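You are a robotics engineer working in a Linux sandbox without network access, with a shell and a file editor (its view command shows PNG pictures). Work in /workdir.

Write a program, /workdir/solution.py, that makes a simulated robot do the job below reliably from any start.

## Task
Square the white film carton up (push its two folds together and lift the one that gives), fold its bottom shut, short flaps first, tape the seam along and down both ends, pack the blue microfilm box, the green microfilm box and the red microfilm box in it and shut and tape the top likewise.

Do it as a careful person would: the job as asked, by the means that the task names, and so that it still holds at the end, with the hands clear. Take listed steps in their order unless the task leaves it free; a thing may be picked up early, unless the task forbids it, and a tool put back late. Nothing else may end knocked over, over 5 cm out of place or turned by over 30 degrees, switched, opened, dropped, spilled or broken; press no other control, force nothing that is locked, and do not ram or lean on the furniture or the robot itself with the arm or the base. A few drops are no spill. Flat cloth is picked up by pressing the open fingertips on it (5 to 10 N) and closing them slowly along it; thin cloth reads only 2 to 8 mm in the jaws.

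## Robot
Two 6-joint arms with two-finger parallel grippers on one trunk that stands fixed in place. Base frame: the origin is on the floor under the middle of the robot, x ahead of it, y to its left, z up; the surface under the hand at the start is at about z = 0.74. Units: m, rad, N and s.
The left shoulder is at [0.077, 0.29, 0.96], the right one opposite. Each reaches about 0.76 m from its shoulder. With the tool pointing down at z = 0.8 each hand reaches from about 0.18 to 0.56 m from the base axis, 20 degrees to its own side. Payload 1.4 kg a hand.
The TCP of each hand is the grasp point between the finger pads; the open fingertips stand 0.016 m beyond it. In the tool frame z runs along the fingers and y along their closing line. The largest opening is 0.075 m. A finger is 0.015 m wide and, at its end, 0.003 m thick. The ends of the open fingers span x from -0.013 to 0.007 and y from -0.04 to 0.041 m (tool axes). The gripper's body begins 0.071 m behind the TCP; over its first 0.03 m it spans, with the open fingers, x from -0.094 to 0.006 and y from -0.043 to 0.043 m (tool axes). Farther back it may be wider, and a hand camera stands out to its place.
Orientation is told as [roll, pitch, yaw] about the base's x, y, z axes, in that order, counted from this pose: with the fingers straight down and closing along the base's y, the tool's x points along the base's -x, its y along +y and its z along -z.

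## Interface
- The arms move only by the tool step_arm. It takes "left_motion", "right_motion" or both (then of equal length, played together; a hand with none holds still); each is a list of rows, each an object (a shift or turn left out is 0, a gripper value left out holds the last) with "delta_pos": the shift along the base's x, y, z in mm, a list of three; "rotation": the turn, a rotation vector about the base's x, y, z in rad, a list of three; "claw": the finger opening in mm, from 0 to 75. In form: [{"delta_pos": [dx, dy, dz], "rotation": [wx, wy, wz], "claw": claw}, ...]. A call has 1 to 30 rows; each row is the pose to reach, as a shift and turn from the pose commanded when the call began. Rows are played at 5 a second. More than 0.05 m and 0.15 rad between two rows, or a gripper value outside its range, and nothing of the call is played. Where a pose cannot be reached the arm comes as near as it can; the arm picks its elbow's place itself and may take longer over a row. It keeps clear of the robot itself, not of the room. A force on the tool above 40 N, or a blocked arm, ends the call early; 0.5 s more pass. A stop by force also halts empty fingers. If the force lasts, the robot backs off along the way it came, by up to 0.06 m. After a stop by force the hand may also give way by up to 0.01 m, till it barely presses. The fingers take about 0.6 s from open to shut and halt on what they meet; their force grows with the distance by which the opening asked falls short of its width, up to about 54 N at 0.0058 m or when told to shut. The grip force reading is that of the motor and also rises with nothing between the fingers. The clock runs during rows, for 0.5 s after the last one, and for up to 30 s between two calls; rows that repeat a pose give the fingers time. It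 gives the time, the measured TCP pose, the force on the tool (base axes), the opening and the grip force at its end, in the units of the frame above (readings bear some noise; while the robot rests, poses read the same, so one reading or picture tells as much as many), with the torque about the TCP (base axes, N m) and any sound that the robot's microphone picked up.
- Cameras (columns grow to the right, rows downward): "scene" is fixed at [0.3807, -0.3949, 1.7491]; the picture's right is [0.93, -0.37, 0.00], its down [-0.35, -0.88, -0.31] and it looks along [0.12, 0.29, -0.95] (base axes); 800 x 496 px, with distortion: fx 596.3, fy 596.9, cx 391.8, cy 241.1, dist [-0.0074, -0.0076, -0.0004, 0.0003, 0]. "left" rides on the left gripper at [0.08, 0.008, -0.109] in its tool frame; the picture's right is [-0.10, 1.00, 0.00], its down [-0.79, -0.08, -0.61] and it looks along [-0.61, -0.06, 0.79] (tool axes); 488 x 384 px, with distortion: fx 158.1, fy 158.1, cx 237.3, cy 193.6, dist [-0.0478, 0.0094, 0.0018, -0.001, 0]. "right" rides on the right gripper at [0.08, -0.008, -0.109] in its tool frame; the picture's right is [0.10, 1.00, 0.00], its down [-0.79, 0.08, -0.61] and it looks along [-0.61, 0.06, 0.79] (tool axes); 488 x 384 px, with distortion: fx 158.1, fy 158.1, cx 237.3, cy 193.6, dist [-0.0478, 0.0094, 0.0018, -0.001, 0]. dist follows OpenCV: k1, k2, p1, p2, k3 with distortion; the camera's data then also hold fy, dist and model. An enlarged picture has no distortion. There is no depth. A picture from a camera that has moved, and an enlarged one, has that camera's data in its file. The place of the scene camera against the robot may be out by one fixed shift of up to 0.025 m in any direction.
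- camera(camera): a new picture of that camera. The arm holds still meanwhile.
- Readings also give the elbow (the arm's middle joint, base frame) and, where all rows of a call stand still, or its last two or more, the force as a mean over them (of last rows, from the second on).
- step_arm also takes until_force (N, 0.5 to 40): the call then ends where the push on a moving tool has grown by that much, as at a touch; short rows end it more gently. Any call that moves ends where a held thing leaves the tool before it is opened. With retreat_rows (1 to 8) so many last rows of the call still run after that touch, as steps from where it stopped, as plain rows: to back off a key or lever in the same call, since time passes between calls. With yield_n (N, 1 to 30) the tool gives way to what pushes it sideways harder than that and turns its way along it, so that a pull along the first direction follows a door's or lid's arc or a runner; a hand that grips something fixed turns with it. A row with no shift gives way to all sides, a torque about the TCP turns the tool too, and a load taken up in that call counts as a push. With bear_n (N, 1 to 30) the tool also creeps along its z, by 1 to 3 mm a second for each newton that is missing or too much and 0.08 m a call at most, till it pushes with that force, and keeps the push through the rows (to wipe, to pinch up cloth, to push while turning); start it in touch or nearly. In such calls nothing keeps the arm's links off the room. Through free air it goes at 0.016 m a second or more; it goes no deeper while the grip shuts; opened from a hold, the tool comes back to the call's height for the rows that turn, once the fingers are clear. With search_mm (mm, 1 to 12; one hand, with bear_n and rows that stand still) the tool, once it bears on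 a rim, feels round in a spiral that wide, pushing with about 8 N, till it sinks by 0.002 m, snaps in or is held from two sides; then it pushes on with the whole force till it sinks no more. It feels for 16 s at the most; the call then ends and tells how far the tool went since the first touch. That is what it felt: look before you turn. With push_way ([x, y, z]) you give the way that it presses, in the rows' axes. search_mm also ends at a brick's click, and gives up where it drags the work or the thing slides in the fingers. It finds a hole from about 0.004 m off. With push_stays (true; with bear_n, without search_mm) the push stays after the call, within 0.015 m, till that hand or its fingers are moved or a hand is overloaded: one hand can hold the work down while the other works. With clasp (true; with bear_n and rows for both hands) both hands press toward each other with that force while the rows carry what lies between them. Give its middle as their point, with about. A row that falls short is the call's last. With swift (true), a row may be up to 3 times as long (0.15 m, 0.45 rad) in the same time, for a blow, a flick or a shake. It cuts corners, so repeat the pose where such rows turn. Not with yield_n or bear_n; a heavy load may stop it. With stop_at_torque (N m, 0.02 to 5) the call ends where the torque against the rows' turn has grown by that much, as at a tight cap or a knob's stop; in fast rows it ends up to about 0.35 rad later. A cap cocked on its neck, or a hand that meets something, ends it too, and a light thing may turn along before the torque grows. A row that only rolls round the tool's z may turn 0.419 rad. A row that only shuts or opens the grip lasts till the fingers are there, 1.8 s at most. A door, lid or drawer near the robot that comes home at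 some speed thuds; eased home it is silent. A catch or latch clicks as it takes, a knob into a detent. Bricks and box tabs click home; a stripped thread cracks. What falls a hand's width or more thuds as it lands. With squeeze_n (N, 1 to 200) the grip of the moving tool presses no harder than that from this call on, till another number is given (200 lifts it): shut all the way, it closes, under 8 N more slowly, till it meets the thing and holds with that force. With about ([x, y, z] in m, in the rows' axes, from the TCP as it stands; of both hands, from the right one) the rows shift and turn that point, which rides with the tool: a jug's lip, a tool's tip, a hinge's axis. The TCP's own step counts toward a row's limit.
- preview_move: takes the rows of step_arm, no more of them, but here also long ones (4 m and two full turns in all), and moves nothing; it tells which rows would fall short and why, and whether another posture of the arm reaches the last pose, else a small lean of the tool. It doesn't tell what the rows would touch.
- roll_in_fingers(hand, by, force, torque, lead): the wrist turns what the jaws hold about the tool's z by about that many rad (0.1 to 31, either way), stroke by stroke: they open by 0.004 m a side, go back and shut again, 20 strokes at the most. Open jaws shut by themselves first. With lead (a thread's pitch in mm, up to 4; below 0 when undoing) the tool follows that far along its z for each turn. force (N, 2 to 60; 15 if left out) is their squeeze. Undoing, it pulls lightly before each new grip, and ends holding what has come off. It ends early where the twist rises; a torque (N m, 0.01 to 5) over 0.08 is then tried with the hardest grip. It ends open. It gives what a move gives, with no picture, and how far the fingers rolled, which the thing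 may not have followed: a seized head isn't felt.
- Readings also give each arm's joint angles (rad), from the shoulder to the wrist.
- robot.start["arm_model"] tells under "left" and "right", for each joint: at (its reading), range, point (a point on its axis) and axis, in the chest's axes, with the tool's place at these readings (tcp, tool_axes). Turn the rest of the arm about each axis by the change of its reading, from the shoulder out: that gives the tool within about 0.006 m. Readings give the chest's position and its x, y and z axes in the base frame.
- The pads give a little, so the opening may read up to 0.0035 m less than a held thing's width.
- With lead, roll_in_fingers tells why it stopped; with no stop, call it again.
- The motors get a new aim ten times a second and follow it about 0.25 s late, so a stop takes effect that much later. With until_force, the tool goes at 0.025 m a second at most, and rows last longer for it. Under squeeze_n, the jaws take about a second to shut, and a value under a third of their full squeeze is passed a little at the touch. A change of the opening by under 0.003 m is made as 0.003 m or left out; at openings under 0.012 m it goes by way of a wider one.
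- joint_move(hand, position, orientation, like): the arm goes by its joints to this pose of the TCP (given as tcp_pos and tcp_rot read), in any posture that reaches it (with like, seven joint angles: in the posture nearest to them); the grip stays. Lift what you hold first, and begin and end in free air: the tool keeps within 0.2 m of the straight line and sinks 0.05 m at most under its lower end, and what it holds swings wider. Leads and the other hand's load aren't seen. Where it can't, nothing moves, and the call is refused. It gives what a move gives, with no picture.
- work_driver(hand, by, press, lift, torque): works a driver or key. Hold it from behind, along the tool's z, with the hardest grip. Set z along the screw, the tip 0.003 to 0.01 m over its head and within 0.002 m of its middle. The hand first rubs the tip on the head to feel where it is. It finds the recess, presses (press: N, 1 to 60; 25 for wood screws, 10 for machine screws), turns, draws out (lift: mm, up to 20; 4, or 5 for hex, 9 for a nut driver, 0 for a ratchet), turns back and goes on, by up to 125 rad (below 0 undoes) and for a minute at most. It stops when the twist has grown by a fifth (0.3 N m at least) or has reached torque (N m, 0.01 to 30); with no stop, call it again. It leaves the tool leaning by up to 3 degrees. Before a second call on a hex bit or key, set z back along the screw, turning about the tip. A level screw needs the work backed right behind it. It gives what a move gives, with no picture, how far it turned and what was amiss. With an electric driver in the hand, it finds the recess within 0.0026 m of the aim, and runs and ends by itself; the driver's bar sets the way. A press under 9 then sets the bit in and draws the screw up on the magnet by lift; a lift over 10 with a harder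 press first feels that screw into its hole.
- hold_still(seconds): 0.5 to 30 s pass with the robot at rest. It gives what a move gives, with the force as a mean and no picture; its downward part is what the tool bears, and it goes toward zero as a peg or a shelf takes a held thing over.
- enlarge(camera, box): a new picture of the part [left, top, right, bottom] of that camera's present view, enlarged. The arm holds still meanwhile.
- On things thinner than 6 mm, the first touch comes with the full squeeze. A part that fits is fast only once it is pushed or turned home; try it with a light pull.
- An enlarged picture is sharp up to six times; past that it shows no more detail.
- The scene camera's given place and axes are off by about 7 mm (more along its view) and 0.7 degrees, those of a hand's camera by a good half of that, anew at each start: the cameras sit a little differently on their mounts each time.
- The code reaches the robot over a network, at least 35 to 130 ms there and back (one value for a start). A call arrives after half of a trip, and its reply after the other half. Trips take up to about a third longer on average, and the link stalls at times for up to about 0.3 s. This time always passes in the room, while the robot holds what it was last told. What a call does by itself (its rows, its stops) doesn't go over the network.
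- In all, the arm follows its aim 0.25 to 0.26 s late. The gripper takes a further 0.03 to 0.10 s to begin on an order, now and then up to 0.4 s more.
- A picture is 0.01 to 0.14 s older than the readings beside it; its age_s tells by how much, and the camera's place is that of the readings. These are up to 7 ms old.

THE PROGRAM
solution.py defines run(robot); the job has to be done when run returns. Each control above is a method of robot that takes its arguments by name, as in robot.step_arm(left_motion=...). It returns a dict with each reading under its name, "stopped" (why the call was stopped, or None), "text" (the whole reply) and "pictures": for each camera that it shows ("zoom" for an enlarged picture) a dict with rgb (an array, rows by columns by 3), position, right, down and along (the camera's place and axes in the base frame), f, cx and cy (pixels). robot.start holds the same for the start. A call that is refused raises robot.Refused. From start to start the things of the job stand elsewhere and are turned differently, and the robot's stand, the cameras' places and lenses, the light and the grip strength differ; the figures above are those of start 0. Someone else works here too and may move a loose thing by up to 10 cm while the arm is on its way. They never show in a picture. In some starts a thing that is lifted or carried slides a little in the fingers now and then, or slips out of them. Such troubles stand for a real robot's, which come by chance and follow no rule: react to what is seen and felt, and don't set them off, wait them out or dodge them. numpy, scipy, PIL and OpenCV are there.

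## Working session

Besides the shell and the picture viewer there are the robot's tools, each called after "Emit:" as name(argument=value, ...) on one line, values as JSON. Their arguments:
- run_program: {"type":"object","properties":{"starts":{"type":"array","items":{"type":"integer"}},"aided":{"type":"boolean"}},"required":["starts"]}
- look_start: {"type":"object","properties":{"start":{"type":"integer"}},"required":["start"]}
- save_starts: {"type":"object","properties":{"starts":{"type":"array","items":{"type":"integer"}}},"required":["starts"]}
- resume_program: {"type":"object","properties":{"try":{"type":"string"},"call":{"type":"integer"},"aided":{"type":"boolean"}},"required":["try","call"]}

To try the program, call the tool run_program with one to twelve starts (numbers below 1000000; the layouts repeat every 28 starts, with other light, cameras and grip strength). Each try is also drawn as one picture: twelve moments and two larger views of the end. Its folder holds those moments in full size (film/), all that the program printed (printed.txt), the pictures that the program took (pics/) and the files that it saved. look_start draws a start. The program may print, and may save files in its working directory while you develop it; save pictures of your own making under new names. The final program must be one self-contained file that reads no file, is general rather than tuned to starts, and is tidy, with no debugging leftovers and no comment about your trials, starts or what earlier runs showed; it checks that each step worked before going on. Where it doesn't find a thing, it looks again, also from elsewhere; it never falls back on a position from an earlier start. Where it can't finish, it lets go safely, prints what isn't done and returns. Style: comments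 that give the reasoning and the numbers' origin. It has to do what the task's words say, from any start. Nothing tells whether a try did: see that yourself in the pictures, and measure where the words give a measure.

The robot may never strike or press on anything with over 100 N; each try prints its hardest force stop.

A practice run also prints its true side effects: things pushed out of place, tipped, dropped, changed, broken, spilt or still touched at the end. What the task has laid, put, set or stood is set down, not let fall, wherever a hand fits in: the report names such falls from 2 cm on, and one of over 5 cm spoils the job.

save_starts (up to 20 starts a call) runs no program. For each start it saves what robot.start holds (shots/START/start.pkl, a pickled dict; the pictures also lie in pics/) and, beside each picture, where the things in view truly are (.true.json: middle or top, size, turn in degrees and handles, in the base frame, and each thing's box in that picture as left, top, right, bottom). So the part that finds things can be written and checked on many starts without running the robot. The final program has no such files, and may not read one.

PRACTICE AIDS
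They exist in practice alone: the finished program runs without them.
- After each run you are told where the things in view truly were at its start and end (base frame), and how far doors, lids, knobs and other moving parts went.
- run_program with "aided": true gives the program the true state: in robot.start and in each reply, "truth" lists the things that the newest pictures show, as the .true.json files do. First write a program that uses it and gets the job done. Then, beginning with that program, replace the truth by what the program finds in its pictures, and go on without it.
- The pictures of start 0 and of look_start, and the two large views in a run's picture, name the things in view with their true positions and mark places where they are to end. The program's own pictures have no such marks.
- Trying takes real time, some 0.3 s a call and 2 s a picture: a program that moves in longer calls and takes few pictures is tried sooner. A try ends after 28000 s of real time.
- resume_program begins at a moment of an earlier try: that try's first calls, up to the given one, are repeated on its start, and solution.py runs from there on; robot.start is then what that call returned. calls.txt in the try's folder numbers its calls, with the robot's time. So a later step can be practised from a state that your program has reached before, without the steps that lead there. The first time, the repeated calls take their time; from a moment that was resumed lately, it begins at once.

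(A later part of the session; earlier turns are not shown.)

```bash
cd /workdir && ls && wc -l p/* && ls runs | tail -20
```

```text
__pycache__
cal.pkl
cal.py
cal2.py
cal3.py
cal4.py
cal5.py
d
dev.py
dry.py
dry2.py
e1.py
ed.py
fl.py
lay.py
lay0.py
layouts.pkl
layouts0.pkl
lg.sh
mk.py
old
ov.py
p
p_bak086
p_bak087
p_bak088
p_bak092
p_bak095
pics
rd.py
runs
sh.py
shots
sm.sh
solution.py
src
st2.py
st3.py
start0
t1.py
t10.py
t11.py
t2.py
t3.py
t4.py
t5.py
t6.py
t7.py
t9.py
tg.py
tl.py
tp.py
tr.py
v
   102 p/00_geo.py
   174 p/10_arm.py
   216 p/20_hands.py
   193 p/30_things.py
   205 p/35_view.py
    77 p/37_fit.py
   301 p/40_eyes.py
   171 p/50_carry.py
    86 p/55_tape.py
   582 p/60_job.py
  2107 total
090_start114
091_start114
092_start107
092_start108
092_start109
092_start110
092_start111
092_start112
092_start115
092_start116
093_start110
094_start101
095_start108
095_start117
095_start118
095_start119
095_start120
095_start121
095_start122
095_start123
```

```bash
cd /workdir && cat p/60_job.py
```

```text
# ---------------------------------------------------------------- the job

BENCH_Y = -0.16         # the carton is taped here, where the right hand can lead the gun round both ends
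PACK_Y = 0.09           # and packed here, where the left hand reaches straight down into all of it
SLOTS = (-0.062, 0, 0.062)     # along the carton: room for a finger between boxes, and for the gripper at the ends
CARTON_WEIGHT = 1.2
CLEAR_Y = 0.27          # while it is squared, the carton leans out to y = 0.245


class Job(Carrier):
    def __init__(self, robot):
        super().__init__(robot)
        self.packed = []
        self.levels = 3 * CARD, 0.0        # of the flat carton and of the table, as the fingertips feel them

    def flat_place(self):
        """Flat, the carton is 0.286 m deep; that fits between the table's edge and the leaflet."""
        return flat_pose(max(0.445, self.front + 0.15), BENCH_Y, 0, TABLE)

    def standing_place(self):
        """A turn of 3 degrees keeps both arms away from their joints' stops while folding and taping."""
        return flat_pose(max(0.43, self.front + 0.1), BENCH_Y, rad(3), TABLE)

    def packing_place(self):
        return flat_pose(max(0.39, self.front + 0.1), PACK_Y, 0, TABLE)

    def survey(self):
        if not self.calibrated:
            self.calibrate()
        view = self.view()
        self.read_table(view)
        seen = {colour: spot_box(view, colour) for colour in COLOURS}
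        self.loose = {colour: T for colour, T in seen.items() if T is not None}
        self.find_carton()
        for name in KINDS:
            if name not in self.loose:
                self.find(name)

    def park_gun(self):
        """Lay the gun out of the right arm's way, and turned so that it can be taken for taping."""
        self.bring_gun(self.free("gun", [flat_pose(max(0.36, self.front + 0.06), y, rad(yaw), TABLE + GUN_HALF[2])
                                         for y in (-0.67, -0.65, -0.63) for yaw in (30, 40)], 0.015))

    def park_boxes(self):
        """Stand the boxes where they leave room for the work, and can be taken from straight above."""
        carton = Carton(self.packing_place(), True, lower=SHUT)
        # A straight hand reaches 0.55 m out; a deep stand leaves just room for three boxes in a row.
        first = max(self.front + 0.028, 0.28)
        xs = np.arange(first, 0.551, min(0.085, (0.55 - first) / 2))
        row = [flat_pose(x, y, rad(yaw), TABLE + BOX[2]) for between_them in (0, 0.02, 0.04, 0.06)
               for y in (0.35, 0.33, 0.4, 0.45) for x in xs + between_them for yaw in (90, 270)]

        def parked(colour, T):
            later = Room({**{name: box for name, box in self.obstacles().items()
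                             if not name.startswith((colour, "carton"))}, **carton.plates()})
            corners = block(T, BOX)
            return (corners[:, 1].min() > CLEAR_Y and corners[:, 1].max() < self.left_edge + 0.01
                    and any(self.fits(colour, T, grip, later, 0.004) for grip in PACKING_GRIPS))

        for _ in range(6):
            for colour in COLOURS:
                if colour not in self.packed and colour not in self.loose:
                    self.find(colour)
            waiting = [c for c in COLOURS if c not in self.packed and not parked(c, self.loose[c])]
            if not waiting:
                return
            plans = []
            for colour in waiting:
                places = [T for T in self.free(colour, row, 0.03) if parked(colour, T)]
                for rank, least in enumerate((0.012, 0.003)):
                    if self.plan_shift(colour, self.loose[colour], BOX_GRIPS, [places], least):
                        plans.append((rank, -self.loose[colour][1, 3], colour, places))
                        break
            if not plans:
                raise Failed("no grip reaches the %s box" % waiting[0])
            self.shift(min(plans)[2], BOX_GRIPS, min(plans)[3])
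        raise Failed("the boxes are still in the way")

    def drag(self):
        """Slide the flat carton to the bench under a fingertip of each hand."""
        goal = self.flat_place()
        for _ in range(4):
            self.look()
            start = self.carton.place
            shift, turn = apart(start, goal)
            if shift < 0.022 and turn < rad(6):
                return

            def tip(hand, place, height, force=0.0):
                point = app(place, [-0.03, spots[hand], height])
                out = (point - self.arm[hand].point[0]) * [1, 1, 0]
                lean = np.interp(np.linalg.norm(out), [0.4, 0.56, 0.6], [0, rad(22), rad(28)])
                T = tip_pose(point, axes(unit(out) * math.sin(lean) - EZ * math.cos(lean), -out))
                return self.pushing(hand, T, -force * EZ)

            # If the left hand can't reach it yet, the right one begins alone, on the carton's middle.
            spots = {"left": 0.07, "right": -0.2}
            if math.dist(app(start, [-0.03, 0.07, 0])[:2], self.arm["left"].point[0, :2]) > 0.6:
                spots = {"right": -WIDE}
            for hand in spots:
                self.travel(hand, tip(hand, start, 0.05), 0.0)
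            self.check_carton()
            self.go(**{h: tip(h, start, 0.012) for h in spots}, step=0.01)
            self.go(**{h: tip(h, start, 0.004, 5) for h in spots}, step=0.004, rest=2)
            ends = {h: goal @ inv(start) @ self.at(h) for h in spots}
            self.go(**{h: [tip(h, between(start, goal, f), 0.004, 5) for f in np.linspace(0.1, 1, 10)] for h in spots},
                    step=0.012, rest=2)
            self.catch_up(ends)
            self.carton.place = goal
            self.go(**{h: raised(self.at(h), 0.04) for h in spots}, step=0.01)
        raise Failed("the flat carton does not follow the fingers")

    def look(self):
        view = self.find_carton()
        self.check_boxes(view)
        return view

    def square(self):
        """The left fingertip holds the lower layer by the ledge where its long flap sticks out, 4 mm
        beyond the short flap above. The right one pushes the right fold toward the left one and, as it
        gives, lifts it along its arc. A crease only keeps 90 degrees after a bend to 135 held for 25 s."""
        if abs(self.carton.square - 90) <= 10:
            return
        if self.carton.square == FLAT:
            self.drag()
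        place = self.carton.place

        def left(x, z):
            return place @ tip_pose([x, 0, z], leaning(1, 10, 28))

        def right(point, angle=0):
            tilt = np.interp(angle, [0, 50, 90, 170], [0.25, 0.6, 0.7, 0.4])
            pitch = np.interp(angle, [90, 130], [0.4, 0.2])        # its camera has to pass the left wrist
            return place @ tip_pose(point, rot(EX, tilt) @ rot(EY, -pitch) @ DOWN, (0, 0.003, 0.016))

        def arc(angle, r=0.155):
            way = rot(EX, -rad(angle))
            return right([0, -LONG, 0.003] + way @ [0, -r, -np.interp(angle, [0, 20], [-low, 0.004])], angle)

        self.travel("left", left(-0.11 if self.carton.square == FLAT else -0.165, 0.04), 0.0)
        self.travel("right", right([0, -0.308, 0.04]), 0.0)
        self.check_carton()
        if self.carton.square == FLAT:
            # The fingertips are not quite where they are read, so both feel for their level first.
            self.go(left(-0.11, 0.022), right([0, -0.308, 0.014]), step=0.01)
            self.go(left(-0.11, 0), right([0, -0.308, -0.008]), step=0.004, rest=1)
            self.levels = app(self.at("left"), TIP)[2] - TABLE, app(self.at("right"), (0, 0.003, 0.016))[2] - TABLE
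            log("    levels", *self.levels)  #D
            self.move("left", left(-0.11, self.levels[0] + 0.01), step=0.01)
        top, low = self.levels
        self.move("left", [left(-0.165, top + 0.01), left(-0.165, top - 0.004)], step=0.01)
        self.move("left", left(-0.134, top - 0.004), step=0.004)
        self.go(left(-0.132, top - 0.02), right([0, -0.303, low + 0.002]), step=0.004)
        self.maybe = [replace(self.carton, square=angle) for angle in (90, 80, 100, 65, 45, 25, FLAT)]
        self.move("right", [arc(angle) for angle in (*range(0, 20, 2), *range(20, 136, 5))], step=0.01)
        self.wait(25)
        self.move("right", [arc(angle) for angle in range(130, 74, -5)] + [arc(65, 0.2)])
        self.move("left", [left(-0.15, top + 0.03), left(-0.19, top + 0.06)], step=0.015)
        self.carton.square = 90.0
        self.withdraw("left")
        self.look()
        if abs(self.carton.square - 90) > 10:
            raise Failed("the carton has not stayed square")

    def stand_up(self, goal):
        """Raise the lying carton by its upper long flap, so that the end that faced the robot points up.
        That is mostly a roll of the wrist. Its far lower edge slides toward the robot meanwhile."""
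        if self.carton.standing:
            return
        after = replace(self.carton, place=goal, standing=True, square=90.0)
        depth = after.middle()[2, 3] - TABLE
        start = self.carton.place @ pose([depth, -2 * WIDE * math.cos(rad(self.carton.square)), 0])

        def grip(angle, slant):
            edge = between(start, goal @ pose(-(WIDE + CARD) * EX), np.interp(angle, [10, 65], [0, 1]))
            middle = edge @ pose(EZ * np.interp(angle, [0, 10, 70, 90], [0, 0.008, 0.008, 0]), rot(EY, rad(angle - 90)))
            # The wrist's pitch ends short of the lying flap's level, so at first it bends that a little.
            return middle @ pose([WIDE + CARD, 0, depth]) @ edge_grip(slant, np.interp(angle, [0, 45], [22, 0]))

        def way(slant):
            poses = [grip(angle, slant) for angle in range(0, 91, 5)]
            return [moved(poses[0], -0.04 * start[:3, 0])] + poses + [moved(poses[-1], [0, 0.03, 0.035])]

        poses = max(map(way, range(55, 81, 5)), key=lambda poses: min(map(self.arm["left"].slack, poses)))
        self.withdraw("right")
        self.travel("left", poses[0], 0.055, margin=0.015)
        self.check_carton()
        self.move("left", poses[1], step=0.01)
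        self.grip_flaps("left")
        self.maybe = [after, replace(self.carton, place=moved(self.carton.place, -0.1 * EX))]
        self.move("left", [self.pushing("left", T, CARTON_WEIGHT / 2 * EZ) for T in poses[2:-2]] + [poses[-2]],
                  step=0.012, turn=0.045, rest=2)
        self.jaws("left", 0.024)
        self.move("left", poses[-1], step=0.012)
        self.carton = after
        self.look()
        if not self.carton.standing:
            raise Failed("the carton has fallen back")

    def carry_carton(self, goal):
        """Set the standing carton at goal, by its two open short flaps."""
        weight = CARTON_WEIGHT + sum(KINDS[colour].weight for colour in self.packed)

        def grips(carton, lift=0.0):
            return [self.pushing(h, raised(carton.middle() @ flap_grip(SIDE[h]), lift),
                                 (lift > 0) * weight / 2 * EZ, (0, 0, 0)) for h in HANDS]

        for _ in range(3):
            shift, turn = apart(self.carton.place, goal)
            if shift < 0.018 and turn < rad(4):
                return
            before, after = self.carton, replace(self.carton, place=goal)
            for hand, T in zip(HANDS, grips(before)):
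                self.travel(hand, backed(T, 0.055), 0.055, margin=0.015)
            self.check_carton()
            self.go(*grips(before), step=0.012)
            self.grip_flaps(*HANDS)
            self.go(*map(list, zip(grips(before, 0.01), grips(after, 0.01))), step=0.012, turn=0.05, rest=1)
            self.go(*grips(after), step=0.005, rest=1)
            self.go(claw=dict.fromkeys(HANDS, 0.03), rest=3)
            self.go(*[backed(self.aim[h], 0.055) for h in HANDS], step=0.02)
            self.carton = after
            self.look()
        raise Failed("the carton does not stay where it is set down")

    def grip_flaps(self, *hands):
        self.go(claw=dict.fromkeys(hands, 0.0), rest=2, squeeze_n=30)
        self.wait(0.5)
        self.check_flaps(*hands)

    def check_flaps(self, *hands):
        """A flap reads 3 mm in the jaws; less if it has slid out, more if it has jammed and prises them open."""
        log("    flap", *[self.width(h) for h in hands])  #D
        if not all(0.0012 < self.width(h) < 0.006 for h in hands):
            raise Failed("a flap is not squarely between the fingers")

    def push_over(self):
        """Push the taped carton to the middle of the table, with two spread fingertips on its right end."""
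        def tips(place, gap):
            return place @ tip_pose([0, -LONG - CARD - gap, 0.15], leaning(-1, 40, 20))

        start = self.carton.place
        goal = flat_pose(start[0, 3], 0, 0, TABLE)
        if start[1, 3] > -0.025:
            return
        self.travel("right", tips(start, 0.035), JAWS_OPEN, margin=0.018)
        self.check_carton()
        self.move("right", [tips(start, 0.004), tips(goal, 0.002)], step=0.008, rest=1)
        self.move("right", tips(goal, 0.035), step=0.015)
        self.carton.place = goal
        self.look()

    def lay_down(self):
        """Lay the carton on its far side, so that its open flaps face the robot. With those under it there
        is nothing to grip, so it is clasped between two fingertips on its end walls. They are set off its
        centre of mass, so that it swings most of the way round when lifted; lowering it about its far
        edge does the rest."""
        if not self.carton.standing:
            return
        self.push_over()
        carton, goal = self.carton, flat_pose(max(0.51, self.front + 0.155), 0, 0, TABLE)
        pivot = np.array([-0.068, 0, 0.15])
        span = 2 * (LONG + CARD)

        def tips(axle, turn, press=0.0, lift=0.0, back=0.0):
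            # The wrists have only just the range for this slant, and less of it farther apart.
            return [self.pushing(h, axle @ pose(SIDE[h] * (span / 2 + back) * EY) @ clasp(SIDE[h], 77 - 150 * back, turn),
                                 lift * EZ - SIDE[h] * press * axle[:3, 1]) for h in HANDS]

        def carry(axles, turn, step):
            self.go(*map(list, zip(*[tips(axle, turn, 10, CARTON_WEIGHT / 2) for axle in axles])), step=step, rest=2)

        axle = carton.place @ pose(pivot)
        for hand, T in zip(HANDS, tips(axle, -30, back=0.026)):
            self.travel(hand, T, 0.0, margin=0.015)
        self.check_carton()
        self.go(*tips(axle, -30), step=0.008)
        # The fingertips are not quite where they are read, so the carton itself tells their distance.
        for _ in range(2):
            self.go(*tips(axle, -30, 10), step=0.005, rest=2)
            left, right = (app(inv(axle) @ self.at(h), (0.005, 0, 0.016)) for h in HANDS)
            span = left[1] - right[1]
            log("    span", span, left, right, self.reply["left_ft_force"], self.reply["right_ft_force"])  #D
            if abs(span - 2 * (LONG + CARD)) > 0.022:
                raise Failed("the fingertips have not met the carton's end walls")
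< truncated lines 288-293 >
...on.place, [pivot[0] + 0.05, 0, height]), goal[:3, :3])], 10, 0.008)
        carry([moved(arc[0], [-0.01, 0, TABLE + height - arc[0][2, 3]])], 10, 0.012)
        self.wait(1)
        self.view()  #D
        carry(arc, 10, 0.008)
        self.go(*tips(arc[-1], 10, back=0.004), step=0.006)
        self.go(*tips(arc[-1], 0, back=0.026), step=0.012)
        self.carton = after
        self.look()
        if self.carton.standing:
            raise Failed("the carton has not turned over")

    def crease(self, most):
        """Fold both short flaps in at once, so that the pushes cancel. Held down for a while, they spring
        back only halfway. Between slippery fingertips the open tube would fold up flat again, so the pads
        do the first part; from there on the flaps themselves keep it square."""
        def tips(shape, *angles):
            return [[self.carton.top() @ shape(SIDE[h], angle) for angle in angles] for h in HANDS]

        if self.carton.upper[1] < 20:
            for hand, (T,) in zip(HANDS, tips(fork, -16)):
                self.travel(hand, backed(T, 0.06), FORK, margin=0.015)
            self.check_carton()
            self.go(*tips(fork, -16, *range(-5, 56, 5)), step=0.012)
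            self.wait(8)
            self.view()  #D
            self.go(*tips(fork, *range(50, 14, -5)))
            self.go(*[backed(self.aim[h], 0.055) for h in HANDS], step=0.02)
            self.carton.upper = (0, 25, 0, 25)
            self.look()
        for hand, (T,) in zip(HANDS, tips(creaser, 0)):
            self.travel(hand, T, 0.0, margin=0.015)
        self.check_carton()
        self.go(*tips(creaser, *np.linspace(10, most, 12)))
        self.wait(12)
        self.go(*tips(creaser, *np.linspace(most, 45, 7)))
        self.go(*[raised(T, 0.05) for T, in tips(creaser, 40)])
        self.carton.upper = (0, 52, 0, 52)

    def close(self):
        """Shut the upper flaps, the short ones first. The left hand stays on them till they are taped."""
        if self.carton.upper == OPEN:
            self.carry_carton(self.standing_place())
        if self.carton.upper[1] < 50:
            self.crease(108 if self.carton.lower == OPEN else 100)        # with boxes inside they go no deeper
        self.look()
        top = self.carton.top()
        if not self.carton.taped:
            self.fold_far_flap(top)
            if self.carton.upper[0] < 20:
                self.crease_near_flap(top)
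        self.hold_lid(top)

    def check_down(self, hand, top):
        """The fingertips are as low as the lid only if the flap under them is shut."""
        tip = app(inv(top) @ self.at(hand), TIP)
        log("    down", hand, tip)  #D
        if not -0.008 < tip[2] < CARD + 0.008:
            raise Failed("a long flap is not shut")

    def swing(self, top, side, first, last):
        """Fold the long flap that the left jaws hold from one angle to another."""
        self.move("left", [top @ long_grip(side, angle) for angle in np.linspace(first, last, abs(last - first) // 5 + 1)[1:]])
        self.check_flaps("left")

    def fold_far_flap(self, top):
        """The left hand folds it over the short flaps, and the right one takes over and keeps it down.
        It jams on the edge of a short flap that is still 10 mm up, so at first these are held down."""
        near, _, far, _ = self.carton.upper
        self.travel("left", top @ backed(long_grip(1, far), 0.06), 0.042, margin=0.018)
        if far < 35:
            self.travel("right", top @ presser(0.08), 0.0, margin=0.015)
        self.check_carton()
        if far < 35:
            self.move("right", self.pushing("right", top @ presser(-0.003), -4.5 * EZ), step=0.01, rest=1)
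        self.move("left", top @ long_grip(1, far), step=0.01)
        self.grip_flaps("left")
        if far < 35:
            self.swing(top, 1, far, 25)
            self.swing(top, 1, 25, 45)
            self.move("right", top @ presser(0.09), step=0.02)
        self.swing(top, 1, 45, 75)
        self.carton.upper = (near, 90, 73, 90)
        # Any steeper, the flap's spring would drive the carton out from under the fingertips.
        self.travel("right", top @ anchor(73, 0.025), 0.0, margin=0.012)
        self.move("right", self.pushing("right", top @ anchor(73), -6 * EZ), step=0.008, rest=1)
        self.jaws("left", 0.012)
        self.go(raised(top @ backed(long_grip(1, 73), 0.06), 0.004), self.pushing("right", top @ anchor(78), -8 * EZ),
                step=0.01)
        self.move("right", self.pushing("right", top @ anchor(90), -14 * EZ), step=0.006, rest=2)
        self.carton.upper = (near, 90, 90, 90)
        self.check_down("right", top)

    def crease_near_flap(self, top):
        """A fingertip can't fold a fresh long flap: it would shove the carton round instead."""
        self.travel("left", top @ backed(long_grip(-1, 0), 0.06), 0.042, margin=0.012)
        self.move("left", top @ long_grip(-1, 0), step=0.01)
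        self.grip_flaps("left")
        self.swing(top, -1, 0, 75)
        self.wait(6)
        self.swing(top, -1, 75, 45)
        self.jaws("left", 0.016)
        self.move("left", top @ backed(long_grip(-1, 45), 0.06), step=0.012)
        self.carton.upper = (SPRUNG, 90, 90, 90)

    def hold_lid(self, top):
        """One left fingertip folds the near flap down, which takes 5 N; the other lands on the far one."""
        if self.carton.taped:
            self.travel("left", top @ holder(90, 0.03), STRADDLE, margin=0.012)
            way = [(90, 0), (90, 12)]
        else:
            self.travel("left", raised(top @ holder(25), 0.03), STRADDLE, margin=0.012)
            way = [(25, 0), (36, 2), *((angle, 4.5) for angle in range(45, 91, 5)), (90, 12)]
        self.move("left", [self.pushing("left", top @ holder(angle), -force * top[:3, :3] @ on_flap(-EX, 0, angle, 0)[2])
                           for angle, force in way], step=0.008, rest=2)
        self.check_down("left", top)
        self.bear("left", -15 * EZ)
        self.carton.upper = SHUT
        if not self.carton.taped:
            self.let_up("right")
            self.bear("left", -15 * EZ)
        self.find_carton(enough=0.15)          # the left arm may hide most of it
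        self.check_down("left", self.carton.top())

    def tape(self):
        """Lead the gun's roller up the right end wall, along the seam and down the left end wall."""
        self.park_gun()
        if "left" not in self.pressing:
            self.close()
        self.take("gun", lambda T: TAPING_GRIP)
        park, top = self.held["right"][2], self.carton.top()
        gun = Taper(self, top)
        wall, lid = LONG + CARD + ROLLER_R, CARD + ROLLER_R
        points = [(-wall, z, -20) for z in np.arange(-0.05, 0.04, 0.006)]
        self.travel("right", gun.tool(points[0], -0.04 * EY), margin=0.02, step=0.03)
        self.check_carton()
        gun.feel(points[0], -EY)
        felt = gun.offset[1]                   # pressing bends the arm, so the light touch tells more
        end = gun.lay(points, -EY, TAIL)
        # The flaps' cut edges would catch the roller, so it is lifted round the corners.
        gun.lead(gun.aim(end, -EY, 0.004))
        # The tail is last heard 8 mm under the edge; if it was later, the gun has slid down in the fingers.
        gun.offset[1:] = felt, max(end[1] + 0.008, 0)
        points = [(y, lid, 15) for y in np.arange(-0.11, -0.05, 0.006)]
        gun.lead(gun.aim((-wall - 0.004, lid + 0.014, -10)), gun.aim(points[0], EZ, 0.016))
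        gun.feel(points[0], EZ, start=0.006)
        end = gun.lay(points, EZ, TAIL + 2)
        # The tape now holds the flaps, and the left hand gets out of the way.
        self.carton.taped = True
        self.let_up("left")
        self.withdraw("left", 0.0)
        ys = [*np.arange(end[0] + 0.01, 0.07, 0.01), *np.arange(0.075, 0.14, 0.005)]
        end = gun.lay([(y, lid, np.interp(y, [-0.03, 0.07], [15, 80])) for y in ys], EZ, TAIL + SEAM)
        gun.offset[1] += end[0] - (LONG - 0.01)
        points = [(wall, z, 95) for z in np.arange(-0.006, -0.076, -0.008)]
        gun.lead(gun.aim((LONG - 0.01, lid + 0.012, 85)), gun.aim((wall + 0.016, lid + 0.008, 90)), gun.aim(points[0], EY, 0.016))
        # The carton would slide away from the roller on its end wall, so the left hand comes back on the lid.
        self.travel("left", top @ steadier(0.025), margin=0.015)
        self.move("left", [top @ steadier(), self.pushing("left", top @ steadier(), -10 * EZ)], step=0.006, rest=1)
        self.check_down("left", top)
        self.bear("left", -14 * EZ)
        gun.feel(points[0], EY, start=0.01)
        z = gun.lay(points, EY, 2 * TAIL + SEAM)[1] - 0.004
        # The tape parts at the blade as the gun is carried off.
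        gun.lead(gun.aim((wall, z, 95), EY, 0, ROLLER_FORCE), gun.aim((wall + 0.004, z, 95)), gun.aim((wall + 0.03, z + 0.01, 92)))
        self.let_up("left")
        self.withdraw("left")
        self.set_down("right", park)
        view = self.look()
        seam = view.px(app(self.carton.top(), [(0, y, CARD) for y in np.linspace(-0.11, 0.11, 23)])).astype(int)
        covered = grown(view.colour["orange"], 3)[seam[:, 1], seam[:, 0]].mean()
        log("    covered", covered)  #D
        if covered < 0.85:
            raise Failed("the tape does not cover the seam")

    def pack(self):
        """Stand the boxes side by side across the carton. High up the arm only reaches with a leaning
        hand, and only the carton's left end; so each box goes in there and straightens on the way down."""
        for colour, y in zip(COLOURS, SLOTS):
            if colour in self.packed:
                continue
            self.carry_carton(self.packing_place())

            def choose(T):
                room = self.room([colour])
                return max(PACKING_GRIPS, key=lambda grip: self.fits(colour, T, grip, room, 0.004))

            def over(y, height):
                T = self.carton.place @ flat_pose(-0.016, y, np.pi * (grip[0, 0] > 0), 2 * CARD + BOX[2]) @ grip
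                lean = np.interp(height, [0.02, 0.22], [0, rad(28)])
                return pose(T[:3, 3] + EZ * height, rot(self.carton.place[:3, 1], -lean) @ T[:3, :3])

            self.take(colour, choose)
            grip = self.held["left"][1]
            self.travel("left", over(SLOTS[-1], 0.225), margin=0.016, step=0.03)
            self.check_carton()
            self.check_grip("left")
            way = [over(SLOTS[-1], height) for height in np.linspace(0.205, 0.025, 10)] + [over(y, 0.02)]
            self.move("left", [self.pushing("left", T) for T in way], step=0.012)
            self.move("left", self.pushing("left", over(y, -0.002)), step=0.006, rest=2)
            log("    in", app(inv(over(y, 0)), self.at("left")[:3, 3]), self.reply["left_ft_force"])  #D
            self.check_grip("left")
            if apart(self.at("left"), over(y, 0))[0] > 0.015:
                raise Failed("the %s box does not go down into the carton" % colour)
            self.release("left")
            self.jaws("left", 0.052)
            self.packed.append(colour)
            self.move("left", [over(y, 0.045), over(SLOTS[-1], 0.06), over(SLOTS[-1], 0.15)], step=0.02)
        self.look()

    def return_gun(self):
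        if "gun" in self.home:
            self.bring_gun([self.home["gun"]])
        for hand in HANDS:
            self.withdraw(hand)

    def steps(self):
        return [("finding the things", self.survey),
                ("moving the tape gun aside", self.park_gun),
                ("moving the boxes aside", self.park_boxes),
                ("squaring the carton", self.square),
                ("standing it bottom up", lambda: self.stand_up(self.standing_place())),
                ("folding the bottom shut", self.close),
                ("taping the bottom", self.tape),
                ("laying the carton on its side", self.lay_down),
                ("standing it upright", lambda: self.stand_up(self.packing_place())),
                ("packing the boxes", self.pack),
                ("folding the top shut", self.close),
                ("taping the top", self.tape),
                ("putting the tape gun back", self.return_gun)]

    def free_hand(self, hand):
        """Take a hand off whatever it touches, and set down what it still holds."""
        if hand in self.held and self.width(hand) < KINDS[self.held[hand][0]].width - 0.008:
            self.release(hand)
        if hand in self.pressing:
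            self.let_up(hand)
        elif self.gap(hand, "") < 0.015:
            self.move(hand, self.pushing(hand, self.at(hand)), step=0.01)
            if hand not in self.held:
                self.jaws(hand, min(self.width(hand) + 0.02, JAWS_OPEN))
            self.back_off(hand)

    def let_go(self, keep_lid=False):
        """After a mishap: free both hands and bring them out of the way. The left one may stay on the lid."""
        hands = [h for h in HANDS if not (keep_lid and h in self.pressing and not self.carton.taped)]
        for hand in hands:
            with suppress(Exception):
                self.free_hand(hand)
        if "left" in hands and self.carton is not None and self.carton.upper[2] > SPRUNG and not self.carton.taped:
            self.carton.upper = (min(self.carton.upper[0], SPRUNG), 87, SPRUNG, 87)
        for hand in 2 * hands:                 # one arm may be in the other's way the first time
            with suppress(Exception):
                if hand in self.held:
                    self.set_down(hand, self.held[hand][2])
                self.withdraw(hand)

    def attempt(self, name, step):
        """Do a step; after a mishap let go, look again and go on from what is there, up to four times."""
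        for count in range(4):
            try:
                if count:
                    self.let_go(keep_lid=count == 1)
                    if self.calibrated:
                        self.look()
                if step not in (self.survey, self.park_gun, self.return_gun) and "left" not in self.pressing:
                    self.park_boxes()
                step()
                return True
            except Exception as trouble:       # whatever it is, the hands must not be left where they are
                print("Trouble with %s: %s." % (name, trouble))
                isinstance(trouble, Failed) or log(traceback.format_exc())  #D
                log("    TROUBLE", name, trouble)  #D
                self.view()  #D
        return False


def run(robot):
    job = Job(robot)
    steps = job.steps()
    for k, (name, step) in enumerate(steps):
        if not job.attempt(name, step):
            job.let_go()
            if step != job.return_gun:
                with suppress(Exception):
                    job.return_gun()
                    steps.pop()
            print("Not done: %s." % "; ".join(name for name, _ in steps[k:]))
            return
    print("The carton is packed, shut and taped.")
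```

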